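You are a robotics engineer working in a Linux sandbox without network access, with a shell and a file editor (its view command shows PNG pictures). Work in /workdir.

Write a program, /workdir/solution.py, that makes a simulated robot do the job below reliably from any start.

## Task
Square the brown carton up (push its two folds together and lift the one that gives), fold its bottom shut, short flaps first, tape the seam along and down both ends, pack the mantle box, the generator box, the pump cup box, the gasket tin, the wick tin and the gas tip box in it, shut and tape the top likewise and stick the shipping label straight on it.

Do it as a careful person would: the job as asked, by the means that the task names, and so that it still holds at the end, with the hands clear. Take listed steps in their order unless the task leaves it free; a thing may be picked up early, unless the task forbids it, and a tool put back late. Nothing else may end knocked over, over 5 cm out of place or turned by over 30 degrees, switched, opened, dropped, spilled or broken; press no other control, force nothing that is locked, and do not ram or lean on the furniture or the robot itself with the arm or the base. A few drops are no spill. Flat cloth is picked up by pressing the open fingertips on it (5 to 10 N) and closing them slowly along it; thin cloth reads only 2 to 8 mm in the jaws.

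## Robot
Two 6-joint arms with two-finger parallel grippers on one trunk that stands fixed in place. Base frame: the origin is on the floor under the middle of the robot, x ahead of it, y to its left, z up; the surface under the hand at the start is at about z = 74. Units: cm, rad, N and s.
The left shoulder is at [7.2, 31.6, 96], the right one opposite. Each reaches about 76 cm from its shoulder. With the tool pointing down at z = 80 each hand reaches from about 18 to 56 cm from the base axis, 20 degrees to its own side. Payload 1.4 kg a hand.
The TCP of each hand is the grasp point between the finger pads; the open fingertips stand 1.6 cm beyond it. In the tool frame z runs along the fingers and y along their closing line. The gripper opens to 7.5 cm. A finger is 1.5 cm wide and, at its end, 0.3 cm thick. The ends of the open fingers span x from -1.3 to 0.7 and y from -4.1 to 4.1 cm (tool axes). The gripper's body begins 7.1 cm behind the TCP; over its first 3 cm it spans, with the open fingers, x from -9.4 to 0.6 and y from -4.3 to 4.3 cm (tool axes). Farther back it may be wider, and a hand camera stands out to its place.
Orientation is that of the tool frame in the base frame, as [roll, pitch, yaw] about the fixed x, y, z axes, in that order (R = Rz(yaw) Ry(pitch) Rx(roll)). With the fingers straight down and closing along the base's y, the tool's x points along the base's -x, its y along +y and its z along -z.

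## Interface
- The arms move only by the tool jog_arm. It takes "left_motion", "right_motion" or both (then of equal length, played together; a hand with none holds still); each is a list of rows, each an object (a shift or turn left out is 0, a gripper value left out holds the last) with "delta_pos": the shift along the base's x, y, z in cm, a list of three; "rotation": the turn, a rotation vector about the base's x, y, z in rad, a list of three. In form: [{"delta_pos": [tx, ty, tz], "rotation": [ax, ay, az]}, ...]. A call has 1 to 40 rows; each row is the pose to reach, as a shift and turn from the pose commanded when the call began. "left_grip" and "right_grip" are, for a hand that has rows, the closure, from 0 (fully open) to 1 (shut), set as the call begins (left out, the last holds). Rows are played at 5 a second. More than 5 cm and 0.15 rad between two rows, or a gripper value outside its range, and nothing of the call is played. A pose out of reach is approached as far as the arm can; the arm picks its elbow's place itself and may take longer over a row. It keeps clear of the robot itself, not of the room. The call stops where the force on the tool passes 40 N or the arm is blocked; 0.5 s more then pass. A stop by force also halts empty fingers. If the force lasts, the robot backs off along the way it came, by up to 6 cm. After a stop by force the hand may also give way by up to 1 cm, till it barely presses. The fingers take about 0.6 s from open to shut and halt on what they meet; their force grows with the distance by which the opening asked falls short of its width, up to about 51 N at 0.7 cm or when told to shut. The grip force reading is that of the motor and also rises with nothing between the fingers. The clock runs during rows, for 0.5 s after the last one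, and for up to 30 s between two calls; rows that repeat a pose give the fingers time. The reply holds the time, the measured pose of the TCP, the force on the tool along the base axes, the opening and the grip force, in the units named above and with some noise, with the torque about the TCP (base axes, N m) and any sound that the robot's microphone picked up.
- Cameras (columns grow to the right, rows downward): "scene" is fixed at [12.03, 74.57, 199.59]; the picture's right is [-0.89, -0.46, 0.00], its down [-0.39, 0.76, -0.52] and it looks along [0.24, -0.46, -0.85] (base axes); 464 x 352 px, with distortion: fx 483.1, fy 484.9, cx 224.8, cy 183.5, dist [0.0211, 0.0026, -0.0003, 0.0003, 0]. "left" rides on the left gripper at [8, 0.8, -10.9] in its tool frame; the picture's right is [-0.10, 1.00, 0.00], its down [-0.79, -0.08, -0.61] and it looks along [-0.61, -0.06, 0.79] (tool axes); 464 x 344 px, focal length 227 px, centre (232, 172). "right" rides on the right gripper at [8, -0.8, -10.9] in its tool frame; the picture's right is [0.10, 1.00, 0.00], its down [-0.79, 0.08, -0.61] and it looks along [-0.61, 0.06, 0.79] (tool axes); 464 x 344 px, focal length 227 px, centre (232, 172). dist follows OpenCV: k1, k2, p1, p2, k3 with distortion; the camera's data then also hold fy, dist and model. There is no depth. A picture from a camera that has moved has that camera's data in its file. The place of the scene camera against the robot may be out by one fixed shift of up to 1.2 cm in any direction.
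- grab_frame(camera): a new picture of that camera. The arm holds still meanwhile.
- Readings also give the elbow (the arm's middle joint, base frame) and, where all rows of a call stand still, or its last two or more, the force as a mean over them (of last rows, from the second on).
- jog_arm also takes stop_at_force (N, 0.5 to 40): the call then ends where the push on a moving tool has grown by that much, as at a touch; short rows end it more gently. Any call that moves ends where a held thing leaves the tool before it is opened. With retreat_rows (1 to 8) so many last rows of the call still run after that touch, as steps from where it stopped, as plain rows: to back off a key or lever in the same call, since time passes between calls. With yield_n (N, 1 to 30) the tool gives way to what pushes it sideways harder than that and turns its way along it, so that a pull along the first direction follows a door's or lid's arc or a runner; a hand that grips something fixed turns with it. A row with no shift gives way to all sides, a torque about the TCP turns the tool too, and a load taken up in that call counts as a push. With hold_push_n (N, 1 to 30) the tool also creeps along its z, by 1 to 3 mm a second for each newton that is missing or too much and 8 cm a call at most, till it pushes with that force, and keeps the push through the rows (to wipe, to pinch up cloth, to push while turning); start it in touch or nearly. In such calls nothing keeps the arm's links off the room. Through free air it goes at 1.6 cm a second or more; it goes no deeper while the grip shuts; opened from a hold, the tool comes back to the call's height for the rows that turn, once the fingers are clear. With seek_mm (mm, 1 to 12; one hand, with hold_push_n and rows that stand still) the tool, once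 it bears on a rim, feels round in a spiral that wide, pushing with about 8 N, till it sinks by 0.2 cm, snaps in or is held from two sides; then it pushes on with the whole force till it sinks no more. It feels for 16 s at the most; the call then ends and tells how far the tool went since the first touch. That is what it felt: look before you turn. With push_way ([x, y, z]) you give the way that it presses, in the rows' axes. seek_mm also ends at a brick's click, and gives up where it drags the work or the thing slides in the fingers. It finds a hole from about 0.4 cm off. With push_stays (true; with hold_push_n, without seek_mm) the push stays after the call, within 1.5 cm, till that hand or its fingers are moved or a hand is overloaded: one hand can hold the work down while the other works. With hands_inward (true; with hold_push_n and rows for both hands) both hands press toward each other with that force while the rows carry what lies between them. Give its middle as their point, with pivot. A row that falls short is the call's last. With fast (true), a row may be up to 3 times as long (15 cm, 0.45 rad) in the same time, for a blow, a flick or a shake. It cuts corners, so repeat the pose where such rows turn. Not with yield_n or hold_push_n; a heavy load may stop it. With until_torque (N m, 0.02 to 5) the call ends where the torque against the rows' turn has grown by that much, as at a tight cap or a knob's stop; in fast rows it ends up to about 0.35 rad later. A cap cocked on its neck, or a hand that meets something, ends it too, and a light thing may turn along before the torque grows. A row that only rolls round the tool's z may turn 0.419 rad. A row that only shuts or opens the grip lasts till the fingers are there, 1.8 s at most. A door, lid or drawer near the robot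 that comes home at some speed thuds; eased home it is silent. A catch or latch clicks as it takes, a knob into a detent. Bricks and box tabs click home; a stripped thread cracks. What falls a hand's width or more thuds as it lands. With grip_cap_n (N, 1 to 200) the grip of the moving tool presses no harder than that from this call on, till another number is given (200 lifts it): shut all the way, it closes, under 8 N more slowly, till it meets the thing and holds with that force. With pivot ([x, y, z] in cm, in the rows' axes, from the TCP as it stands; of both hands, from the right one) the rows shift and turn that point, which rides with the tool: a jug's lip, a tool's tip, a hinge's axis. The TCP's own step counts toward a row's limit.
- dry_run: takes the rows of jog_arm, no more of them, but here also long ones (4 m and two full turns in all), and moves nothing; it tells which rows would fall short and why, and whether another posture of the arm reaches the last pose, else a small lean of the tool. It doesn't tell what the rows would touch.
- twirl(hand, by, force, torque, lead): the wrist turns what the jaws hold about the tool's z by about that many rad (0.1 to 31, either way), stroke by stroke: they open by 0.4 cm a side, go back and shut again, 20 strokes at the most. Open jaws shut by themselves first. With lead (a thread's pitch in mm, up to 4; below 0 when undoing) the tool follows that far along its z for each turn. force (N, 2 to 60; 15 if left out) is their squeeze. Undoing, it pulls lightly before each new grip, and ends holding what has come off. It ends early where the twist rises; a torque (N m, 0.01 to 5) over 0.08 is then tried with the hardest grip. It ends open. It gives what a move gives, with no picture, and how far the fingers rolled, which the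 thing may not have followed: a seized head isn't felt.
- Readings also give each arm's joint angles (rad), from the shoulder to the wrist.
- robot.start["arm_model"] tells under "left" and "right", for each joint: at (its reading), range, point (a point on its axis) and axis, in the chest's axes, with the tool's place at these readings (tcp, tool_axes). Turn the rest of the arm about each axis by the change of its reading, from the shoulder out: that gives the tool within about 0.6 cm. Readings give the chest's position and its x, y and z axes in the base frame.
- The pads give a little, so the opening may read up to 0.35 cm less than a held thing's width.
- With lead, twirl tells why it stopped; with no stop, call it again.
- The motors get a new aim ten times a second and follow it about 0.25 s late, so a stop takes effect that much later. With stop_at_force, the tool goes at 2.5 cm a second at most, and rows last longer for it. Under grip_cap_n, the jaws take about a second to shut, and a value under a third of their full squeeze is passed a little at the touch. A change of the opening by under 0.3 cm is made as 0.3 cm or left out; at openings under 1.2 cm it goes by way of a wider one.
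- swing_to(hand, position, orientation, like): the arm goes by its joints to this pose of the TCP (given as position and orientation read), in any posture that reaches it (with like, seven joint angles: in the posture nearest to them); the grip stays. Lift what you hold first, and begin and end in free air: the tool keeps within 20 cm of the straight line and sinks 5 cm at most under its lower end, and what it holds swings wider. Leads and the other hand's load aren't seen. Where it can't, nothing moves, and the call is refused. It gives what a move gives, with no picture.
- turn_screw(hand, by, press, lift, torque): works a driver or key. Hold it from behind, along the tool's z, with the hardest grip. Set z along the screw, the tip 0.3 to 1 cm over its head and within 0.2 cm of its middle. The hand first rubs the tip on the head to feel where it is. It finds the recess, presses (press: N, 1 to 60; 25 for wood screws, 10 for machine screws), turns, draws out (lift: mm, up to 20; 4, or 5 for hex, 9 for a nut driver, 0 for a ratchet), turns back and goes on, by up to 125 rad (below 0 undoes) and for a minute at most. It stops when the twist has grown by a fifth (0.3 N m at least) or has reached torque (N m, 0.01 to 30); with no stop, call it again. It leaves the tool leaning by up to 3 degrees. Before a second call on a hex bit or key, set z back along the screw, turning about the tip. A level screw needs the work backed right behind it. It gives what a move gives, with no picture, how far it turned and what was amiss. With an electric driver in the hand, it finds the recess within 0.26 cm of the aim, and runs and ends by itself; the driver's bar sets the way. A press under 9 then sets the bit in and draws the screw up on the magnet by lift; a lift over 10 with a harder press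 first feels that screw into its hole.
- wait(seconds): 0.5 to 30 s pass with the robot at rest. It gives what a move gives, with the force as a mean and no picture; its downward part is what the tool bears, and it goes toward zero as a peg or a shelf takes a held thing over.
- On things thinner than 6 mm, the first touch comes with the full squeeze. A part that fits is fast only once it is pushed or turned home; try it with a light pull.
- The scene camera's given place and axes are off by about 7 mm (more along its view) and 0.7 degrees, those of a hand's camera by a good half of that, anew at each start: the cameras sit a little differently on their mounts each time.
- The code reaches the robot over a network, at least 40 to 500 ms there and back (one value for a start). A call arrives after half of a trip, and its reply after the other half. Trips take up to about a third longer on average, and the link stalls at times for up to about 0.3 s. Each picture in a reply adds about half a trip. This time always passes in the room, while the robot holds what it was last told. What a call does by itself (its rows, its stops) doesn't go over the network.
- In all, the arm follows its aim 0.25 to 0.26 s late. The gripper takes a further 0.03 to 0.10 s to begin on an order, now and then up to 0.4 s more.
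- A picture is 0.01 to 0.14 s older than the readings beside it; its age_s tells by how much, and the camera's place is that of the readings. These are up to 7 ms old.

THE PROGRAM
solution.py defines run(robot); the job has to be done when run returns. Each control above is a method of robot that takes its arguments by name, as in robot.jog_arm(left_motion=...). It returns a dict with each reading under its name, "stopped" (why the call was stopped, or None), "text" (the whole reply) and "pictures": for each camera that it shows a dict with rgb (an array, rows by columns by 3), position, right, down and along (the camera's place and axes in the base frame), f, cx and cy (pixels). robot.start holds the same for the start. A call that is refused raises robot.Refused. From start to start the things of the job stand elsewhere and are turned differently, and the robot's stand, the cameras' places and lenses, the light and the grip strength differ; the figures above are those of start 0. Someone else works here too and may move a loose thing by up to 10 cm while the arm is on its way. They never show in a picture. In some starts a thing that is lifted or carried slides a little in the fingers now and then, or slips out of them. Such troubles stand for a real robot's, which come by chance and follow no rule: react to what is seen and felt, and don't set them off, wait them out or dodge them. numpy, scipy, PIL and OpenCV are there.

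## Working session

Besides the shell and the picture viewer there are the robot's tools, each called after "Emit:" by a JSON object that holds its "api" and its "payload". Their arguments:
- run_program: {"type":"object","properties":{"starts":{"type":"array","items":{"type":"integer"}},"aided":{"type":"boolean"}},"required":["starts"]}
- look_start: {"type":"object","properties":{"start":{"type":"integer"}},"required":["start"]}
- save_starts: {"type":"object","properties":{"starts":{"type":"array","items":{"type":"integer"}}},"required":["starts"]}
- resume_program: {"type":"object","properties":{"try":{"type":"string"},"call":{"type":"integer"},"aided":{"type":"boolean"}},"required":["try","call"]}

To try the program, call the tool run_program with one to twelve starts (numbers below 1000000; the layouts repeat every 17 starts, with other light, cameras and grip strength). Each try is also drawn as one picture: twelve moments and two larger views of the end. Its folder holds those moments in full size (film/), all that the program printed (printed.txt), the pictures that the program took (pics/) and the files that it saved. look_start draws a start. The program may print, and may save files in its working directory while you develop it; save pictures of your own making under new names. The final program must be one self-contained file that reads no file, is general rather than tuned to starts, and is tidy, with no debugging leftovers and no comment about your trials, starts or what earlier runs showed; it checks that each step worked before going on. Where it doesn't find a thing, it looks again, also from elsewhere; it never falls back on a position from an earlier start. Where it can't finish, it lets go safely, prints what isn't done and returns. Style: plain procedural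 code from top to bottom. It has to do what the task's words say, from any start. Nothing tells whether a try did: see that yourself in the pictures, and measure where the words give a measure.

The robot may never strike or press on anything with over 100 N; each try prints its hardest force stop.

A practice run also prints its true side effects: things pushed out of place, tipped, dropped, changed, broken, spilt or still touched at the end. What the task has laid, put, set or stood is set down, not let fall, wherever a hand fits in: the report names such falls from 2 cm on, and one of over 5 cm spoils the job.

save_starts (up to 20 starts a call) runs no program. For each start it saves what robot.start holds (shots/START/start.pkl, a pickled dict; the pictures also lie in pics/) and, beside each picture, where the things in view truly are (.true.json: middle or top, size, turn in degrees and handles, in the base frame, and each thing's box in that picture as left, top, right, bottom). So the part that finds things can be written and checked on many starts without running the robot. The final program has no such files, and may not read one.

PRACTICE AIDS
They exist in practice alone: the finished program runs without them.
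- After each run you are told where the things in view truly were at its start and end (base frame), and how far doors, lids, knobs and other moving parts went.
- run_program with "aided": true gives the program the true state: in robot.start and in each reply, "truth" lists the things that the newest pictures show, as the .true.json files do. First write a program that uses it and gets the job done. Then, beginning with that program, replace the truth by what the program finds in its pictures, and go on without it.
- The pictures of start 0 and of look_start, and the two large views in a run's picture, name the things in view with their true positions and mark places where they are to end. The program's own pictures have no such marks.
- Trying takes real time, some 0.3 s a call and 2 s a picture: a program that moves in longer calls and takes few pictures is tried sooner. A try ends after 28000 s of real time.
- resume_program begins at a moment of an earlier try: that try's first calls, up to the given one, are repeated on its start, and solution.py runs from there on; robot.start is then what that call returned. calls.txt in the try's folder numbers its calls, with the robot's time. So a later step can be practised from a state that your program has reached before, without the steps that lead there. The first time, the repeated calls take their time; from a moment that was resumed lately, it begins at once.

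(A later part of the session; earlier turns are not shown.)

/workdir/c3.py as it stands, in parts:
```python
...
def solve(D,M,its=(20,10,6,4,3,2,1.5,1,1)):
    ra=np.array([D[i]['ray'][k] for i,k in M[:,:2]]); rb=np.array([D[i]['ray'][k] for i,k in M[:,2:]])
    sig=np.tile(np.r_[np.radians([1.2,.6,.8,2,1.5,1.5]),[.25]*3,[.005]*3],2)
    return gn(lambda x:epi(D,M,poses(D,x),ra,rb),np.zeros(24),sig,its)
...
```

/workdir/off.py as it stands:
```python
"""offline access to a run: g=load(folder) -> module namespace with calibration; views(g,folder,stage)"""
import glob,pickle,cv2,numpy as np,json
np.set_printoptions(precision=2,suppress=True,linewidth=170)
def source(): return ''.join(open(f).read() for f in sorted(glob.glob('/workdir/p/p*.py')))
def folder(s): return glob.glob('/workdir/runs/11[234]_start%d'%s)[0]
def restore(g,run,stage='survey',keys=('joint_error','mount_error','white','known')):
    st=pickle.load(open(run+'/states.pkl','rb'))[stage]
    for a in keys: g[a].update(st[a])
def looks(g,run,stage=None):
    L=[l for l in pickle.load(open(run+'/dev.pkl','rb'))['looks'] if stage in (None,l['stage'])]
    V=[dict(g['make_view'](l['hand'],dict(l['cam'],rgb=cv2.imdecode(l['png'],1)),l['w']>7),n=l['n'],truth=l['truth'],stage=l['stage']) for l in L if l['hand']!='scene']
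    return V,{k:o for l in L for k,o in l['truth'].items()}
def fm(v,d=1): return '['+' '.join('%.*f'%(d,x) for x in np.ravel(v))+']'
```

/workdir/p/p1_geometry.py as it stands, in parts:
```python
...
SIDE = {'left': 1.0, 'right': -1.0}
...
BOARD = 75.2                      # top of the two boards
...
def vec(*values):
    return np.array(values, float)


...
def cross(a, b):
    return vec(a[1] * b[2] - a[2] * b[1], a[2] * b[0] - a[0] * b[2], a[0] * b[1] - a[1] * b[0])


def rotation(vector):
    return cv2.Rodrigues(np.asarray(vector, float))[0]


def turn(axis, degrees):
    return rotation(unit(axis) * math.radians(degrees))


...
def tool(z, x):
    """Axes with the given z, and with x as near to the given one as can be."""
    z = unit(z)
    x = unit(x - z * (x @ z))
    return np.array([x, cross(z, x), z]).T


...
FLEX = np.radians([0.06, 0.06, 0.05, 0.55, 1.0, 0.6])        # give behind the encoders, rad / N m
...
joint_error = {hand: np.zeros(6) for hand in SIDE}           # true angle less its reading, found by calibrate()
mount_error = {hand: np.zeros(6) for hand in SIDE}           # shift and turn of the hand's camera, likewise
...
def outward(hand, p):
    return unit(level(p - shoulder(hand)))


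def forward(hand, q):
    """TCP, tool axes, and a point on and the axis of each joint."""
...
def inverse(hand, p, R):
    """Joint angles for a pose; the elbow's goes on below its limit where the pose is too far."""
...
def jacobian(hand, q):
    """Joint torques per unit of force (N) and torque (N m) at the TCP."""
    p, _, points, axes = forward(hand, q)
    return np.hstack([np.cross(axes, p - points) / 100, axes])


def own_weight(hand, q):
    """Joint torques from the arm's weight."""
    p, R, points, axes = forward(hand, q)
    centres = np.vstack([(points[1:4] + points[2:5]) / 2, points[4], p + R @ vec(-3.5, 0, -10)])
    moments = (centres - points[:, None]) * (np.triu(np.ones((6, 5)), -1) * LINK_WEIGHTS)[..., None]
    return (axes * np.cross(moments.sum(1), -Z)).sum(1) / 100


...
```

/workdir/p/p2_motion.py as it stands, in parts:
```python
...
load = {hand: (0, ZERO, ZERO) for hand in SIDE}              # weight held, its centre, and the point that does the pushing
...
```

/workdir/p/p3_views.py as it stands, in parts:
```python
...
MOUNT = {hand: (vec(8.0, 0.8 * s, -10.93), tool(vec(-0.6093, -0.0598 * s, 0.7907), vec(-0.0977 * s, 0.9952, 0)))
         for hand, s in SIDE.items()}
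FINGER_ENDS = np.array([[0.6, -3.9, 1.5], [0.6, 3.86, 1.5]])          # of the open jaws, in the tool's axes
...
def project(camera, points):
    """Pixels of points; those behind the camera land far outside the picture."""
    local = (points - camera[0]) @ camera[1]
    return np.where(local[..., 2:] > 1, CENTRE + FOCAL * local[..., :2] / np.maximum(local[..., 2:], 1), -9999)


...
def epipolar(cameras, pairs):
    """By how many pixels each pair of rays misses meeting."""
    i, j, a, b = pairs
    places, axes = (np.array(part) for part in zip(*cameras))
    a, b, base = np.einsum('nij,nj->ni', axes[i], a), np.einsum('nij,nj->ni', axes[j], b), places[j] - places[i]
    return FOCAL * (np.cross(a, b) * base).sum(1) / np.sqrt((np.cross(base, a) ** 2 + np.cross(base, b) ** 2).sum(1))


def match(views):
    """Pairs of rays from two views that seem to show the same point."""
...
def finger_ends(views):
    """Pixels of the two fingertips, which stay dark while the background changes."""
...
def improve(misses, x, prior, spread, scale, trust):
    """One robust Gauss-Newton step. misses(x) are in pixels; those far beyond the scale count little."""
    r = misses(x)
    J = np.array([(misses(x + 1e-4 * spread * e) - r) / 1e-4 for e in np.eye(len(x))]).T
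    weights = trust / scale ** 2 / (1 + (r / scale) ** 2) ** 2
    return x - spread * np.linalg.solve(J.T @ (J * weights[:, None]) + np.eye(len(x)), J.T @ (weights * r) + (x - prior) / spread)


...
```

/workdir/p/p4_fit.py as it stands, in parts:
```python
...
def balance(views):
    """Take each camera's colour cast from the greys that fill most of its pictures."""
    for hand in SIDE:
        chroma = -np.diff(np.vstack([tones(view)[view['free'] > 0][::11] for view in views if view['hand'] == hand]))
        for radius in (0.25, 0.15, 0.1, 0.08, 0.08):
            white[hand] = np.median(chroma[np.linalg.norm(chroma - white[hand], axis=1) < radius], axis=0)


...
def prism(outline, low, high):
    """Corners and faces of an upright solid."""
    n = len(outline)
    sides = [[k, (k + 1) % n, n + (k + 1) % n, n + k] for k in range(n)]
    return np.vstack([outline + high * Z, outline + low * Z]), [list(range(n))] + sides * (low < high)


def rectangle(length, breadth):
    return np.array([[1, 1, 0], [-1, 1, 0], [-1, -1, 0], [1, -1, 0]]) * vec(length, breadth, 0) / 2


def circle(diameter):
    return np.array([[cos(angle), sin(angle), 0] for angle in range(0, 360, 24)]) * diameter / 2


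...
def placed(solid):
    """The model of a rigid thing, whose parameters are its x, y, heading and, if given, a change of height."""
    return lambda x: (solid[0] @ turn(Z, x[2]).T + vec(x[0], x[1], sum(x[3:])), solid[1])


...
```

```bash
cd /workdir && cat lib1.py lib2.py; sed -n 55,90p lib0.py; ls -t *.py | head; cat t.py
```

```text
BAND = np.array([4.5, 13, 9, 5, 5, 7]) * 1e-3
class S: pass
FAKE = False; FAKEY = 2.6
def init(robot):
    S.robot = robot; S.r = robot.start; S.n = 0; S.truth = {}; S.log = []; S.W = {}
    S.cmd, S.aim, S.off, S.bias = {}, {}, {}, {}
    for h in SIDE: resync(h)
def resync(h):
    S.cmd[h] = pose(h); S.aim[h] = pose(h) + (np.zeros(3),); S.off[h] = np.zeros(6); S.bias[h] = np.zeros(6); S.W['carry_' + h] = 0
def pose(h): return np.array(S.r[h + '_position'], float), Rof(S.r[h + '_orientation'])
def force(h): return np.array(S.r[h + '_contact_force'], float)
def fm(v, d=1): return '[' + ' '.join('%.*f' % (d, x) for x in v) + ']'
def extra(r):
    return ' | '.join(l[:170] for l in r['text'].split('\n') if not l.startswith(('clock', 'left_', 'right_', 'chest', 'stopped')) and 'joints allow' not in l and 'stops so far' not in l)
def report(tag, hs):
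    S.log.append(({k: v for k, v in S.r.items() if k not in ('pictures', 'arm_model')}, dict(S.cmd), dict(S.aim)))
    pickle.dump(S.log, open('log.pkl', 'wb'))
    if tag in ('#', 'fix') and not S.r['stopped'] and not extra(S.r): return
    for h in hs:
        p, R = pose(h)
        print('%d %s %s p%s e%s a%s F%s w%.2f' % (S.n, tag, h[0], fm(p), fm(p - S.aim[h][0]), fm(np.degrees(rv(S.aim[h][1], R)), 0), fm(force(h), 0), S.r[h + '_gripper_width']), *([(S.r['stopped'] or '')[:110], extra(S.r)] if h == hs[-1] else []))
def wrench(h, R, F):
    W, com, tip = S.W.get('load_' + h, (0, np.zeros(3), np.zeros(3)))
    W = S.W.get('carry_' + h, 0)
    return np.r_[F + W * Z, (np.cross(R @ com, W * Z) + np.cross(R @ tip, F)) / 100]
def path(moves, step=2.6, ang=0.08, grip=None, tag='', hold=0, **kw):
    """moves: hand -> list of (p, R[, F]); equal lengths"""
    hs = list(moves); aims = {h: [] for h in hs}; cur = {h: S.aim[h] for h in hs}
    for k in range(len(moves[hs[0]])):
        nxt = {h: (np.asarray(moves[h][k][0], float), moves[h][k][1], np.asarray(moves[h][k][2], float) if len(moves[h][k]) > 2 else np.zeros(3)) for h in hs}
        n = max(max(np.linalg.norm(nxt[h][0] - cur[h][0]) / step, np.linalg.norm(rv(cur[h][1], nxt[h][1])) / ang, np.linalg.norm(nxt[h][2] - cur[h][2]) / 1.8) for h in hs)
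        n = max(1, math.ceil(n))
        for h in hs:
            (p0, A, F0), (p1, B, F1) = cur[h], nxt[h]; w = rv(A, B)
            aims[h] += [(p0 + (p1 - p0) * i / n, Rot.from_rotvec(w * i / n).as_matrix() @ A, F0 + (F1 - F0) * i / n) for i in range(1, n + 1)]
        cur = nxt
    for h in hs: aims[h] += [aims[h][-1]] * hold
    for i in range(0, len(aims[hs[0]]), 40):
        a = dict(kw); worst = (9,); tr={h:[] for h in hs}
        for h in hs:
            p0, A = S.cmd[h]; q0 = ik(h, *S.aim[h][:2])[0]; rows = []
            for p, R, F in aims[h][i:i + 40]:
                q, m, _ = ik(h, p, R)
                if FAKE: m = min(m, body(p,R)/10+.04)
                if FAKE and m < worst[0]: worst = (m, h, p, q)
                if m < -.03 and not FAKE: raise RuntimeError('IK %s %s %s %s' % (h, tag, fm(p), fm(q, 2)))
                S.off[h] = np.clip(S.off[h] + 4 * (q - q0), -BAND, BAND); q0 = q
                W = S.W.get('carry_' + h, 0); S.W['carry_' + h] = W + np.clip(S.W.get('load_' + h, (0,))[0] - W, -.7, .7)
                c = fk(h, np.clip(q + S.off[h] + S.bias[h] + jac(h, q).T @ wrench(h, R, F) / KP, LO + .005, HI - .005))[:2]
                rows.append({'delta_pos': [float(v) for v in c[0] - p0], 'rotation': [float(v) for v in rv(A, c[1])]})
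                S.cmd[h] = c; S.aim[h] = (p, R, F); tr[h].append(c)
            a[h + '_motion'] = rows
            if grip and h in grip: a[h + '_grip'] = grip[h]
        if FAKE and worst[0] < .08: print('MARGIN %.2f' % worst[0], worst[1], tag, S.n, fm(worst[2]), fm(worst[3], 2))
        if FAKE:
            d,k=min((apart({h:tr[h][k] if h in hs else S.cmd[h] for h in SIDE}),k) for k in range(len(rows)))
            if d[0]<2: print('CLOSE %.1f pair %d%d call %d row %d/%d'%(d[0],*d[1],S.n,k,len(rows)),*[fm((tr[h][k] if h in hs else S.cmd[h])[0]) for h in SIDE])
        S.r = S.robot.jog_arm(**a); S.n += 1
        report(tag, hs)
        if S.r['stopped'] or 'out of reach' in S.r['text']:
            for h in (SIDE if S.r['stopped'] else hs): resync(h)
            if 'out of reach' in S.r['text']: raise RuntimeError('reach')
            return False
    return True
def go(h, p, R=None, F=(0, 0, 0), grip=None, **kw):
    return path({h: [(p, S.aim[h][1] if R is None else R, F)]}, grip=None if grip is None else {h: grip}, **kw)
def grip(h, g, hold=3, **kw): return go(h, *S.aim[h], grip=g, hold=hold, tag='grip', **kw)
def trim(h, tol=0.12, n=2):
    for i in range(n):
        p, R = pose(h)
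        if np.linalg.norm(p - S.aim[h][0]) < tol: break
        e = ik(h, *S.aim[h][:2])[0] - ik(h, p, R)[0]
        q = ik(h, *S.cmd[h])[0] - ik(h, p, R)[0]
        new = np.where(np.abs(e) > .002, np.sign(e) * BAND, S.off[h])
        S.bias[h] += np.where(new * S.off[h] > 0, e, 0); S.off[h] = new
        go(h, *S.aim[h], tag='fix')
def swing(h, p, R):
    q, m, _ = ik(h, np.asarray(p, float), R)
    if m < 0: print('  IK! swing', q)
    S.r = S.robot.swing_to(hand=h, position=[float(v) for v in p], orientation=[float(v) for v in Rot.from_matrix(R).as_euler('xyz')], like=[float(v) for v in np.insert(q, 2, 0)]); S.n += 1
    resync(h); S.cmd[h] = (np.asarray(p, float), R); S.aim[h] = S.cmd[h] + (np.zeros(3),); report('swing', [h])
def snap(c):
    r = S.robot.grab_frame(camera=c); S.n += 1
    S.truth = {o['name']: o for o in r.get('truth') or []}
    return r['pictures'][c]
def carton(all=False):
    t = S.truth
    s = ' '.join('%s=%.0f' % (''.join(w[0] for w in n.split()[2:]), o['now']) for n, o in t.items() if 'now' in o and 'carton' in n and 'back wall' not in n and (all or abs(o['now']) > 2.6) and 'right wall' not in n)
    for n in ['brown carton'] + ['red tape gun'] * ('load_right' in S.W):
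        if n in t: s += ' | %s %s y%.0f t%.0f' % (n.split()[-1], fm(t[n]['centre']), t[n]['yaw'], t[n]['tilt'])
    print('   T', S.n, s)
def flat(cam='scene'):
    if FAKE: return vec(50 if FAKEY>-10 else 54,FAKEY+7.5,74),-Y,X
    snap(cam);carton()
    o=S.truth['brown carton inside']; c=np.array(o['top']);c[2]=74
    u=turn(Z,o['yaw'])@X; n=np.cross(Z,u)
    return c+4.45*n,u,n
def touch(h, p, R, down=1.0):
    """p: where the TCP should meet the surface; returns the height at which it does"""
    go(h, p - down * Z, R, step=.35, tag='#', hold=1)
    return pose(h)[0][2]
def back(cam='scene'):
    """frame of the back wall: origin at flat-coordinates (0,0) on its inner face, columns u,n,m"""
    if FAKE: return np.zeros(3),np.eye(3)
    snap(cam); carton()
    o=S.truth['brown carton back wall']; n=-unit(o['axis']); d=np.array(o['pivot'])-o['centre']; d-=n*(d@n)
    u=turn(n,-.9)@unit(d); m=np.cross(u,n)
    return np.array(o['pivot'])-26*u, np.array([u,n,m]).T
def save(name, cam):
    c = snap(cam); cv2.imwrite(name + '.png', c['rgb'][:, :, ::-1]); return c
def look(h, at, frm, up):
    """tool pose that puts the camera of hand h at frm, looking at at; up: rough direction of the tool's x"""
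    s = SIDE[h]; al = unit([-.61, -.06 * s, .79]); A = tool(al, X); B = tool(np.asarray(at, float) - frm, up); R = B @ A.T
    return np.asarray(frm, float) - R @ vec(8, .8 * s, -10.9), R
def gun():
    o = S.truth['red tape gun']; f = turn(Z, o['yaw']) @ X; t = np.cross(Z, f)
    return np.array(o['centre']) + 14.15 * f - 5.05 * t, f, t
def ongun(roller, f, t, sig=30, a=19.5):
    s = np.cross(f, t); g = math.radians(sig)
    return roller - a * f + 2.8 * t, tool(f * math.sin(g) - s * math.cos(g), -f * math.cos(g) - s * math.sin(g))
def gunpose(roller, d, lam):
    l = math.radians(lam)
    return roller, -Z * math.cos(l) - d * math.sin(l), -d * math.cos(l) + Z * math.sin(l)
def box(cam='scene',guess=None):
    """centre and axes u,n,m of the squared carton"""
    if FAKE: return guess or (vec(45,-5,86.7),np.array([X,-Z,Y]).T)
    snap(cam); carton()
    o=S.truth['brown carton back wall']; n=-unit(o['axis']); d=np.array(o['pivot'])-o['centre']; d-=n*(d@n)
    u=turn(n,-.9)@unit(d); m=np.cross(u,n); t=math.radians(180-o['now'])
    return np.array(o['centre'])-7.5*(u*math.cos(t)+m*math.sin(t))-.18*m, np.array([u,n,m]).T
def margin(h,L): return min(ik(h,np.asarray(w[0],float),w[1])[1] for w in L)
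def both(L,**kw):
    return path({h:[f(h) for f in L] for h in SIDE},**kw)
def effort(h):
    """force that the hand exerts, from the joints' deflection"""
    q=ik(h,*pose(h))[0]; R=pose(h)[1]; d=ik(h,*S.cmd[h])[0]-q; w0=wrench(h,R,0*X); d-=jac(h,q).T@w0/KP; d=d-np.clip(d,-BAND*.7,BAND*.7); J=jac(h,q).T@np.array([wrench(h,R,e)-w0 for e in np.eye(3)]).T
    return np.linalg.lstsq(J/(KP*BAND)[:,None],d/BAND,rcond=None)[0]
def see(cam='scene'):
    if not FAKE: snap(cam); carton()
def frame(guess):
    if FAKE: return guess
    see(); o=S.truth['brown carton']; f=-turn(Z,o['yaw'])@X; w=np.cross(Z,f)
    return np.array(o['centre'])-7.67*w,f,w
def moment(a,width): return .11*width*(a-max(0,.62*(a-10)))
def jointwise(h,*L,n=8):
    """waypoints through the poses L, evenly spaced in the joints"""
    qs=[ik(h,*w[:2])[0] for w in (S.aim[h],)+L]
    return [fk(h,a+(b-a)*k/n)[:2] for a,b in zip(qs,qs[1:]) for k in range(1,n+1)]
LOC={'':(0,7.67,0),' back wall':(0,-7.67,0),' left wall':(11.15,0,0),' right wall':(-11.15,0,0),' front bottom flap':(0,3.85,5.1),' back bottom flap':(0,-3.85,5.1),' left bottom flap':(7.4,0,4.55),' right bottom flap':(-7.4,0,4.6),' inside':None}
def bx(guess=None):
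    if FAKE: return guess
    snap('scene'); A=[(v,S.truth['brown carton'+k]['centre']) for k,v in LOC.items() if v and 'brown carton'+k in S.truth]
    if len(A)<3:
        if 'brown carton' in S.truth and S.truth['brown carton']['centre'][2]<80:
            o=S.truth['brown carton']; M=turn(Z,o['yaw']); print('   B1',o['centre'],o['yaw']); return np.array(o['centre'])-7.67*M[:,1],M
        print('   B ?',len(A)); return guess
    a,b=np.array(A,float).transpose(1,0,2); r=Rot.align_vectors(b-b.mean(0),a-a.mean(0))[0]; C=b.mean(0)-r.apply(a.mean(0))
    print('   B',S.n,len(A),fm(C),'rot',fm(np.degrees(r.as_rotvec()),0)); return C,r.as_matrix()
def jac(h, q):
    p, R, pts, axs = fk(h, q)
    return np.vstack([np.cross(axs, p - pts).T / 100, axs.T])
KP = np.array([80, 80, 80, 10, 10, 10.])
def loaded(h, p, R, F, T=(0, 0, 0)):
    q = ik(h, np.asarray(p, float), R)[0]
    return fk(h, q + jac(h, q).T @ np.r_[F, T] / KP)[:2]
def outward(h, p): return unit((np.asarray(p, float) - vec(6, 30 * SIDE[h], 0)) * [1, 1, 0])
def lean(h, p, R, want=0.12):
    """R, leant away from the shoulder by as little as reaching p takes"""
    ax = np.cross(outward(h, p), Z)
    for a in range(0, 62, 2):
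        A = turn(ax, a) @ R
        if ik(h, np.asarray(p, float), A)[1] > want: break
    return A
def project(cam, P):
    d = np.asarray(P, float) - cam['position']
    z = d @ cam['along']; x = d @ cam['right'] / z; y = d @ cam['down'] / z
    if 'dist' in cam:
        k1, k2, p1, p2, k3 = cam['dist']; r2 = x * x + y * y; k = 1 + r2 * (k1 + r2 * (k2 + r2 * k3))
        x, y = x * k + 2 * p1 * x * y + p2 * (r2 + 2 * x * x), y * k + p1 * (r2 + 2 * y * y) + 2 * p2 * x * y
    return np.stack([cam['cx'] + cam['f'] * x, cam['cy'] + cam.get('fy', cam['f']) * y], -1)
CAPS=np.array([[4.01,-6.49,-3.39,-8.55,5.74,-.46,.21],[-4.43,.57,-7.07,-2.34,.46,-16.74,.73],[3.52,1.25,-8.02,11.33,.02,-11.65,.6],[-6,-10.24,-11.95,-.4,7.65,-9.77,.85],[1.47,-1.59,7.25,-6.7,-4.31,-4.29,.54],[-10.36,-5.82,-10.33,-13.29,4.26,-13.87,.59]])
def apart(P):
    c=[]
    for h in SIDE:
        p,R=P[h][:2]; m=vec(1,SIDE[h],1); J=ik(h,p,R)[2]
        c.append((np.r_[p+(CAPS[:,:3]*m)@R.T,J[:3]],np.r_[p+(CAPS[:,3:6]*m)@R.T,J[1:]],np.r_[CAPS[:,6],5.72,4.06,2.71]))
    (a,b,r),(c,d,q)=c; a=a[:,None];b=b[:,None]
    u=b-a;v=d-c;w=a-c; A=(u*u).sum(-1)+1e-9;B=(u*v).sum(-1);C=(v*v).sum(-1)+1e-9;D=(u*w).sum(-1);E=(v*w).sum(-1)
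    s=np.clip((B*E-C*D)/(A*C-B*B+1e-9),0,1); t=np.clip((B*s+E)/C,0,1); s=np.clip((B*t-D)/A,0,1)
    M=np.linalg.norm(w+s[...,None]*u-t[...,None]*v,axis=-1)-r[:,None]-q
    return M.min(),np.unravel_index(M.argmin(),M.shape)
def body(p,R):
    P=np.array([p+R@vec(8,0,-10.9),p+R@vec(-4.4,0,-16.63)])
    return np.hypot(np.maximum(P[:,0]-21,0),np.maximum(P[:,2]-83,0)).min()-4.3
t.py
off.py
solution.py
build.py
extra.py
dev.py
d1.py
c5.py
c4.py
c3.py
from off import *
import time,sys
exec(source()); g=globals()
def cam2(v,y):
    p,R,P,A=forward(v['hand'],v['q']+y[:6]+y[24:30]*v['tau']+y[30:36]*np.tanh(v['tau']/.05)); place,axes=MOUNT[v['hand']]
    p=p+R@y[15:18]+y[18]*unit(P[2]-P[1])+y[19]*unit(P[3]-P[2])+y[20]*unit(P[4]-P[3])
    B=rotation(y[21:24]); s=shoulder(v['hand']); p=s+B@(p-s)+y[12:15]; R=B@R
    return p+R@(place+y[6:9]),R@axes@rotation(y[9:12])
base=np.r_[np.radians([1.3,.6,.8,2,1.5,1.5]),[.25]*3,[.005]*3,np.full(24,1e-6)]
def mode(**k):
    s=base.copy()
    for n,v in k.items(): s[dict(b=slice(12,15),t=slice(15,18),l=slice(18,21),r=slice(21,23),f=slice(24,30),p=slice(30,36))[n]]=v
    return np.tile(s,2)
for s in (0,10,12):
    restore(g,folder(s)); V,T=looks(g,folder(s))
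    if s==12:
        V+=[make_view(d['h'],d['cam']) for d in []]
    for v in V: v['tau']=own_weight(v['hand'],v['q'])
    pairs=match(V); ends={h:finger_ends([v for v in V if v['hand']==h]) for h in SIDE}
    def misses(x):
        e=dict(zip(SIDE,x.reshape(2,-1)))
        tips=[project((MOUNT[h][0]+y[6:9],MOUNT[h][1]@rotation(y[9:12])),FINGER_ENDS)-ends[h] for h,y in e.items()]
        return np.r_[epipolar([cam2(v,e[v['hand']]) for v in V],pairs),np.tile(np.ravel(tips),40)/2]
    for k in ({},dict(b=1.5),dict(t=1.5),dict(b=1.5,t=1.5),dict(b=1.5,r=.02),dict(b=1.5,l=.5),dict(b=1.5,f=np.radians([.1,.1,.1,1,1,1]),p=.005)):
        x=np.concatenate([np.r_[joint_error[h],mount_error[h],np.zeros(24)] for h in SIDE]); sp=mode(**k)
        for c in (6,4,3,2,1.5,1,1,1): x=improve(misses,x,0,sp,c,.08)
        r=abs(misses(x)); print(s,list(k),'%.3f %.3f'%(np.median(r),np.mean(np.minimum(r,2))))
        for y,q in zip(x.reshape(2,-1),sp.reshape(2,-1)):
            y=y.copy(); y[:6]=np.degrees(y[:6]); y[21:]=np.degrees(y[21:]); print('      ',y[:6],y[12:][q[12:]>1e-5])
```

View /workdir/start0/pics/000_scene.png

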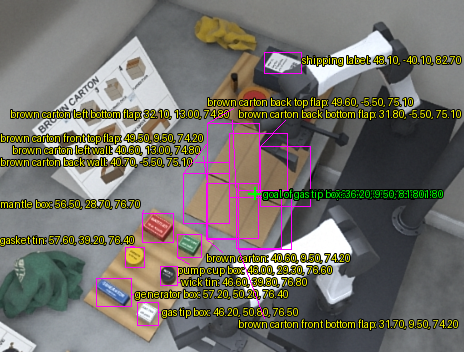

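```bash
cd /workdir && cat > t.py <<'EOF'
from off import *
import time,sys
exec(source()); g=globals()
FL=np.radians([0,0,0,-.35,-.22,.06]); PL=np.radians([0,.06,.02,.16,.15,.06])
def cam2(v,y):
    p,R,P,A=forward(v['hand'],v['q']+y[:6]+FL*v['tau']+PL*np.tanh(v['tau']/.05)); place,axes=MOUNT[v['hand']]
    return p+y[12:15]+R@(place+y[6:9]),R@axes@rotation(y[9:12])
sp=np.tile(np.r_[np.radians([.6,.5,.6,2.2,2,2]),[.25]*3,[.005]*3,[1.2]*3],2)
IT={'mantle box':('red',rectangle(7,5),3),'generator box':('blue',rectangle(9,2.6),2.4),'pump cup box':('green',rectangle(5,4),2.8),'gasket tin':('yellow',circle(5),2.4),'wick tin':('black',circle(4.2),3.2)}
out={}
for s in map(int,sys.argv[2:]):
    t0=time.time()
    restore(g,folder(s)); V,T=looks(g,folder(s))
    for v in V: v['tau']=own_weight(v['hand'],v['q'])
    pairs=match(V); ends={h:finger_ends([v for v in V if v['hand']==h]) for h in SIDE}
    def misses(x):
        e=dict(zip(SIDE,x.reshape(2,-1)))
        tips=[project((MOUNT[h][0]+y[6:9],MOUNT[h][1]@rotation(y[9:12])),FINGER_ENDS)-ends[h] for h,y in e.items()]
        return np.r_[epipolar([cam2(v,e[v['hand']]) for v in V],pairs),np.tile(np.ravel(tips),40)/2]
    x=np.concatenate([np.r_[joint_error[h],mount_error[h],np.zeros(3)] for h in SIDE])
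    for c in (6,4,3,2,1.5,1,1,1): x=improve(misses,x,0,sp,c,.08)
    r=abs(misses(x)); e=dict(zip(SIDE,x.reshape(2,-1)))
    for v in V: v['camera']=cam2(v,e[v['hand']])
    balance(V); D=[]
    for n,(c,o,h) in IT.items():
        if n not in T: continue
        tc=np.array(T[n]['centre']); y,sc=fit(placed(prism(o,BOARD,BOARD+h)),[tc[0],tc[1],T[n]['yaw'],0],[1.2,1.2,3,.6],V,c,24)
        D.append((n,tc,np.array([y[0]-tc[0],y[1]-tc[1],y[3]]),sc))
    n='shipping label'; tc=np.array(T[n]['centre']); y,sc=fit(placed(prism(rectangle(7.6,11.4),tc[2],tc[2])),[tc[0],tc[1],T[n]['yaw'],0],[1.2,1.2,3,.6],V,'white',24)
    D.append((n,tc,np.array([y[0]-tc[0],y[1]-tc[1],y[3]]),sc))
    print(s,len(r),'%.2f'%np.median(r),'%.0fs'%(time.time()-t0),*[fm(d[2])+'%.1f'%d[3] for d in D],flush=True)
    out[s]=(x,D)
pickle.dump(out,open('v/cal%s.pkl'%sys.argv[1],'wb'))
EOF
(OMP_NUM_THREADS=1 python3 t.py a 0 1 2 3 4 5 6 7 8 > v/a.txt 2>&1 &) ; OMP_NUM_THREADS=1 python3 t.py b 9 10 11 12 13 14 15 16 > v/b.txt 2>&1; sleep 25; cat v/a.txt v/b.txt
```

```text
Traceback (most recent call last):
  File "/workdir/t.py", line 29, in <module>
    n='shipping label'; tc=np.array(T[n]['centre']); y,sc=fit(placed(prism(rectangle(7.6,11.4),tc[2],tc[2])),[tc[0],tc[1],T[n]['yaw'],0],[1.2,1.2,3,.6],V,'white',24)
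                                                                     ~~~~~^^^^^^^^^^^^^^^^^^^^^^^^^^^^^^^^^
  File "<string>", line 571, in prism
TypeError: can't multiply sequence by non-int of type 'numpy.bool'
Traceback (most recent call last):
  File "/workdir/t.py", line 29, in <module>
    n='shipping label'; tc=np.array(T[n]['centre']); y,sc=fit(placed(prism(rectangle(7.6,11.4),tc[2],tc[2])),[tc[0],tc[1],T[n]['yaw'],0],[1.2,1.2,3,.6],V,'white',24)
                                                                     ~~~~~^^^^^^^^^^^^^^^^^^^^^^^^^^^^^^^^^
  File "<string>", line 571, in prism
TypeError: can't multiply sequence by non-int of type 'numpy.bool'
```

```bash
cd /workdir && sed -i 's/+ sides \* (low < high)/+ (sides if low < high else [])/' p/p4_fit.py && (OMP_NUM_THREADS=1 python3 t.py a 0 1 2 3 4 5 6 7 8 > v/a.txt 2>&1 &) ; OMP_NUM_THREADS=1 python3 t.py b 9 10 11 12 13 14 15 16 > v/b.txt 2>&1; sleep 25; cat v/a.txt v/b.txt
```

```text
0 9080 0.35 8s [-1.5 0.2 -0.5]0.6 [-1.7 0.0 -0.6]0.4 [-1.4 0.2 -0.5]0.6 [-1.5 0.3 -0.8]0.4 [-1.6 0.2 -0.8]0.3 [-0.9 0.5 -0.2]0.8
1 10019 0.35 7s [0.5 -0.4 -0.9]0.5 [0.4 -0.5 -1.0]0.4 [0.9 -0.5 -1.3]0.5 [0.5 -0.7 -0.8]0.4 [0.3 -0.8 -1.0]0.2 [-0.0 -0.4 -0.4]0.8
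2 9831 0.35 8s [0.1 0.4 -0.9]0.5 [-0.4 0.2 -0.7]0.4 [0.2 0.3 -0.9]0.6 [-0.1 0.5 -0.8]0.4 [-0.3 0.3 -0.7]0.3 [0.7 0.6 -0.9]0.8
3 8835 0.35 7s [-0.5 0.5 -0.5]0.5 [-0.5 0.4 -0.1]0.5 [-0.5 0.5 -0.5]0.5 [-0.6 0.4 -0.2]0.4 [-0.4 0.5 -0.2]0.2 [-0.3 1.0 -0.0]0.8
4 6583 0.34 6s [0.5 0.1 -0.4]0.6 [0.7 0.2 -0.9]0.5 [0.7 0.1 -0.3]0.5 [0.5 0.1 -0.5]0.4 [0.6 -0.0 -0.6]0.2 [1.4 0.7 -0.5]0.8
5 6514 0.36 7s [-0.8 -0.4 -0.1]0.6 [-0.7 -0.4 -0.8]0.5 [-0.7 -0.4 -0.1]0.5 [-0.7 -0.3 -0.3]0.4 [-0.8 -0.3 -0.5]0.3 [-0.9 0.3 -0.1]0.8
6 5999 0.42 8s [-1.4 0.5 -0.9]0.5 [-1.5 0.4 -0.5]0.4 [-1.3 0.4 -0.8]0.5 [-1.4 0.3 -0.7]0.4 [-1.4 0.4 -0.6]0.3 [-0.7 0.5 -0.5]0.8
7 4971 0.39 8s [-0.2 0.4 -0.6]0.5 [-0.3 0.2 -0.2]0.7 [-0.1 0.4 -0.5]0.5 [-0.2 0.4 -0.4]0.4 [-0.3 0.4 -0.2]0.3 [0.1 0.6 -0.5]0.8
8 6595 0.42 7s [-0.7 -0.3 -0.0]0.6 [-0.6 -0.2 -0.6]0.5 [-0.7 -0.2 -0.2]0.5 [-0.7 -0.4 -0.0]0.4 [-0.7 -0.3 -0.6]0.2 [-1.0 0.2 -0.2]0.8
9 6725 0.38 7s [-0.7 0.2 -0.5]0.5 [-1.0 0.0 -0.3]0.7 [-0.8 0.1 -0.4]0.5 [-0.8 0.2 -0.4]0.5 [-0.8 0.1 -0.3]0.3 [-0.5 0.8 -0.2]0.9
10 7056 0.36 8s [0.3 0.3 -1.0]0.5 [0.3 0.2 -0.9]0.6 [0.3 0.2 -0.8]0.5 [0.3 0.3 -0.9]0.4 [0.3 0.3 -0.8]0.3 [0.4 0.6 -1.1]0.6
11 7733 0.34 6s [-0.7 0.0 -0.7]0.6 [-1.0 -0.1 -0.6]0.5 [-0.6 -0.1 -0.5]0.5 [-0.9 0.1 -0.6]0.4 [-0.8 -0.0 -0.6]0.2 [-0.3 0.6 -0.6]0.9
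12 8532 0.40 6s [-0.8 0.2 -1.1]0.5 [-0.7 0.1 -1.1]0.4 [-1.1 0.0 -1.0]0.4 [-0.9 -0.1 -0.5]0.3 [-0.9 0.1 -1.1]0.2 [-0.2 0.5 -0.9]0.8
13 11504 0.36 8s [-1.6 -0.1 -0.7]0.5 [-1.7 -0.2 -0.6]0.6 [-1.6 -0.1 -0.5]0.5 [-1.7 -0.0 -0.7]0.4 [-1.6 -0.1 -0.8]0.3 [-1.4 0.5 -0.6]0.8
14 7677 0.38 7s [-1.7 0.0 -0.5]0.5 [-1.4 0.1 -0.3]0.5 [-1.7 0.1 -0.6]0.4 [-1.5 -0.0 -0.3]0.4 [-1.5 0.1 -0.7]0.2 [-1.1 0.6 -0.5]0.9
15 8375 0.39 7s [-1.2 -0.0 -0.2]0.6 [-1.3 -0.2 -0.2]0.4 [-1.1 0.0 -0.1]0.6 [-1.2 0.1 -0.3]0.4 [-1.2 -0.0 -0.5]0.3 [-0.7 0.6 -0.4]0.8
16 7960 0.44 9s [-1.5 -0.4 -0.9]0.5 [-1.3 -0.4 -0.7]0.5 [-1.7 -0.3 -0.7]0.5 [-1.3 -0.3 -0.7]0.5 [-1.5 -0.2 -0.7]0.2 [-1.7 0.3 -0.4]0.8
```

```bash
cd /workdir && cat > t2.py <<'EOF'
from off import *
exec(source())
O={**pickle.load(open('v/cala.pkl','rb')),**pickle.load(open('v/calb.pkl','rb'))}
A=[];B=[]
for s,(x,D) in sorted(O.items()):
    sh={'left':np.median([d[2] for d in D[:-1]],0),'right':D[-1][2]}; c=(sh['left']+sh['right'])/2
    for h,y in zip(SIDE,x.reshape(2,-1)):
        b=(y[12:15]-c)*(1,SIDE[h],1); A.append(np.r_[np.degrees(y[:6]),1]); B.append(b)
        print(s,h[0],fm(np.degrees(y[:6])),fm(y[6:9],2),fm(np.degrees(y[9:12])),'b',fm(b))
A=np.array(A);B=np.array(B)
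print('mean',A.mean(0),'sd',A.std(0)); 
W=np.linalg.solve(A.T@A+np.diag([.3,.3,.3,0,0,0,0]),A.T@B); print(W.T); print('res',(A@W-B).std(0),'of',B.std(0))
for p,R in ((vec(35,20,80),tool(-Z,-X)),(vec(40,15,85),tool(-Z,-X)),(vec(40,30,85),tool(-Z,-X))):
    print(-jacobian('left',inverse('left',p,R))[:,:3].T*100*math.pi/180)
EOF
python3 t2.py
```

```text
0 l [-0.3 -0.0 -0.2 3.8 0.1 0.2] [-0.17 0.08 0.15] [0.1 0.3 0.2] b [1.7 -0.5 0.0]
0 r [-0.2 -0.0 0.2 0.1 -1.5 2.2] [-0.25 -0.12 0.14] [-0.0 -0.5 -0.2] b [0.7 0.3 0.8]
1 l [-0.3 -0.6 -0.0 -3.0 -2.8 -1.6] [-0.17 -0.09 0.23] [-0.0 0.4 0.3] b [-0.8 0.7 0.3]
1 r [-0.4 -0.0 0.3 -0.4 -0.8 0.6] [0.07 0.31 0.22] [-0.0 0.2 0.1] b [0.3 -0.2 1.2]
2 l [-0.2 -0.3 0.2 -1.4 1.7 2.0] [-0.33 -0.36 0.25] [-0.1 -0.2 -0.1] b [-0.3 -1.0 0.6]
2 r [-0.2 -0.4 0.7 -3.2 -1.6 -5.5] [-0.21 -0.05 0.56] [-0.1 0.2 -0.1] b [-0.3 -0.1 1.1]
3 l [-0.3 -0.2 -0.3 -1.2 -0.0 1.9] [-0.13 -0.23 -0.27] [-0.2 0.4 0.2] b [-0.5 -0.5 0.1]
3 r [-0.6 -0.0 0.1 1.8 -3.5 2.5] [-0.33 0.02 0.22] [0.1 -0.2 -0.1] b [1.3 1.0 0.1]
4 l [-0.2 -0.6 -0.1 -3.0 1.4 3.0] [0.27 -0.28 -0.01] [0.2 0.1 0.0] b [-1.4 -0.6 0.1]
4 r [-0.3 -0.0 0.2 -3.1 -1.7 -0.1] [-0.26 0.01 -0.05] [-0.1 0.0 -0.1] b [-0.6 0.1 0.9]
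5 l [-0.3 -0.2 0.0 1.6 -0.6 0.4] [-0.02 -0.25 -0.30] [0.1 -0.0 -0.0] b [0.9 -0.3 -0.1]
5 r [-0.3 0.2 -0.2 1.1 -0.3 -1.8] [-0.19 -0.07 -0.24] [-0.0 0.0 -0.0] b [0.7 -0.4 0.5]
6 l [-0.4 -0.1 0.2 2.9 -0.1 -1.0] [-0.05 0.01 -0.26] [0.2 0.1 0.1] b [1.5 -0.4 0.3]
6 r [-0.3 0.4 0.3 -1.2 -2.6 -1.0] [-0.47 0.01 0.29] [0.1 -0.1 -0.0] b [0.6 0.6 1.0]
7 l [-0.3 -0.2 0.1 -1.0 -0.2 -1.9] [0.03 -0.44 0.04] [0.2 -0.1 0.0] b [-0.2 -0.6 0.5]
7 r [-0.4 -0.0 -0.2 -0.2 -3.1 -3.8] [-0.48 -0.21 -0.02] [0.1 -0.1 -0.1] b [0.4 0.4 0.4]
8 l [-0.2 -0.3 -0.1 0.9 -0.5 -0.4] [-0.36 -0.08 0.10] [-0.2 0.1 0.1] b [0.9 -0.4 0.1]
8 r [-0.2 -0.3 -0.0 1.6 0.9 0.8] [0.21 0.12 -0.48] [0.2 -0.0 -0.0] b [0.9 -0.5 0.3]
9 l [-0.2 -0.2 -0.1 2.9 1.8 1.4] [0.36 -0.53 0.13] [0.2 0.1 0.2] b [1.2 -1.0 -0.0]
9 r [-0.0 -0.0 -0.2 -0.9 -0.9 -0.5] [0.38 0.20 -0.23] [0.4 -0.2 -0.2] b [0.1 -0.1 0.6]
10 l [-0.6 0.2 0.3 0.0 -1.3 -3.1] [-0.07 0.09 0.08] [0.1 0.1 0.1] b [0.7 -0.5 1.1]
10 r [-0.3 -0.1 -0.2 -4.4 -1.7 1.0] [0.02 0.29 0.32] [0.1 0.2 0.1] b [-1.4 0.4 0.8]
11 l [-0.1 0.0 0.2 1.3 1.6 1.3] [0.16 -0.25 -0.59] [0.1 0.1 0.1] b [0.8 -0.7 0.8]
11 r [-0.0 -0.0 -0.2 -0.8 -0.2 2.5] [-0.07 0.26 0.23] [-0.0 0.1 0.1] b [0.3 -0.1 0.4]
12 l [-0.3 0.1 0.1 2.4 -0.5 -2.4] [0.55 0.42 -0.20] [0.1 0.5 0.4] b [1.3 -0.4 0.6]
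12 r [-0.1 0.5 0.0 -2.5 -1.0 -0.1] [-0.17 -0.20 -0.12] [0.1 -0.0 -0.0] b [-0.3 0.1 1.4]
13 l [-0.3 0.0 0.2 1.9 -0.4 2.9] [-0.10 -0.18 0.07] [0.3 0.4 0.2] b [1.4 -0.4 0.7]
13 r [-0.3 0.1 0.1 2.4 -1.0 -1.0] [0.72 0.13 -0.14] [0.1 0.2 0.0] b [1.6 -0.1 0.6]
14 l [0.0 0.1 0.0 1.6 1.2 -1.6] [-0.04 -0.00 0.00] [0.0 0.2 0.3] b [1.2 -0.5 0.5]
14 r [-0.0 -0.1 0.5 1.2 -0.8 0.0] [-0.44 0.31 0.41] [0.3 0.0 -0.1] b [1.4 0.1 0.4]
15 l [-0.1 -0.2 -0.2 1.3 0.4 1.0] [0.22 -0.41 -0.12] [-0.0 0.2 0.1] b [0.6 -0.4 0.4]
15 r [-0.2 -0.3 0.3 1.3 -1.8 -3.3] [-0.10 0.45 0.24] [-0.2 0.3 -0.1] b [1.4 0.1 0.3]
16 l [-0.2 0.1 0.4 1.5 -0.7 0.6] [-0.18 0.14 0.52] [0.2 0.3 0.2] b [1.6 -0.2 -0.0]
16 r [-0.2 0.9 0.3 1.9 -0.2 -1.6] [-0.05 0.12 0.03] [-0.1 -0.3 -0.3] b [1.6 -0.2 1.1]
mean [-0.25 -0.05  0.08  0.21 -0.61 -0.18  1.  ] sd [0.14 0.29 0.22 2.03 1.31 2.02 0.  ]
[[ 0.54  0.28  0.63  0.41 -0.12 -0.01  0.5 ]
 [ 0.47  0.04 -0.04 -0.01 -0.36  0.05 -0.27]
 [-0.1   0.77  0.46 -0.11  0.04 -0.03  0.54]]
res [0.1  0.13 0.2 ] of [0.86 0.45 0.39]
[[ 0.17  0.27  0.65  0.4  -0.08 -0.  ]
 [ 0.51 -0.08 -0.2  -0.12 -0.28  0.08]
 [ 0.    0.5   0.28 -0.07  0.02  0.  ]]
[[ 0.26  0.18  0.53  0.39 -0.11  0.  ]
 [ 0.59 -0.07 -0.21 -0.15 -0.27  0.08]
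 [ 0.    0.61  0.34 -0.07  0.03 -0.  ]]
[[-0.    0.19  0.59  0.42  0.    0.  ]
 [ 0.59 -0.   -0.   -0.   -0.29  0.08]
 [-0.    0.56  0.33 -0.08 -0.   -0.  ]]
```

```bash
cd /workdir && cat > t2.py <<'EOF'
from off import *
from scipy.optimize import least_squares
exec(source())
FL=FLEX+np.radians([0,0,0,-.35,-.22,.06]); PL=np.radians([0,.06,.02,.16,.15,.06])
O={**pickle.load(open('v/cala.pkl','rb')),**pickle.load(open('v/calb.pkl','rb'))}
A=[]
for s,(x,D) in sorted(O.items()):
    sh={'left':np.median([d[2] for d in D[:-1]],0),'right':D[-1][2]}; c=(sh['left']+sh['right'])/2
    for h,y in zip(SIDE,x.reshape(2,-1)): A.append((h,y[:6],y[12:15]-c))
def res(u,flex=1,const=0):
    out=[]
    for h,e,b in A:
        m=vec(1,SIDE[h],1); p=u[:3]*m; R=turn(cross(outward(h,p),Z),u[3])@tool(-Z,-X); q=inverse(h,p,R); t=own_weight(h,q)
        out.append((forward(h,q+e+flex*(FL*t+PL*np.tanh(t/.05)))[0]+b-p)*m-const*u[4:7])
    return np.array(out)
for flex,const in ((1,0),(0,1),(1,1)):
    r=least_squares(lambda u:np.r_[res(u,flex,const).ravel(),(u-[38,18,82,0,0,0,0])/[60,60,60,200,10,10,10]],[38,18,82,0,0,0,0]); e=res(r.x,flex,const); print(flex,const,r.x,e.mean(0),e.std(0),'L',e[::2].mean(0),'R',e[1::2].mean(0))
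print(e.T)
EOF
python3 t2.py
```

```text
1 0 [46.68 23.36 68.77 -3.09  0.    0.    0.  ] [ 0.02 -0.08 -0.03] [0.15 0.21 0.22] L [-0.04 -0.15 -0.09] R [ 0.07 -0.    0.04]
0 1 [47.1  25.37 75.92 -4.18  0.46 -0.16  0.58] [ 0. -0.  0.] [0.17 0.19 0.22] L [-0.08 -0.08 -0.06] R [0.08 0.08 0.06]
1 1 [47.44 25.33 76.45 -3.35  0.12 -0.12 -0.05] [ 0. -0. -0.] [0.17 0.19 0.22] L [-0.08 -0.08 -0.06] R [0.08 0.08 0.06]
[[-0.09  0.08  0.17 -0.15 -0.16  0.25 -0.15  0.   -0.27  0.13 -0.13 -0.12 -0.13  0.21 -0.21  0.08  0.2  -0.09 -0.26  0.1  -0.03  0.08 -0.22  0.24 -0.18  0.1   0.03
   0.05  0.09  0.24 -0.22  0.26  0.22 -0.13]
 [ 0.08 -0.04  0.27 -0.   -0.37  0.11 -0.28  0.41 -0.27 -0.1  -0.07  0.11  0.22  0.2  -0.15  0.22 -0.22  0.05 -0.18 -0.15 -0.03  0.07 -0.09 -0.28  0.07 -0.05 -0.33
   0.16  0.15  0.1  -0.1   0.22 -0.03  0.29]
 [-0.02  0.23 -0.12  0.48 -0.    0.3  -0.39 -0.21 -0.28 -0.01 -0.35 -0.05  0.03 -0.08 -0.12 -0.06 -0.15  0.17 -0.14  0.    0.27  0.03  0.26 -0.14  0.19  0.23  0.23
   0.23  0.08 -0.11  0.1  -0.05 -0.57  0.04]]
```

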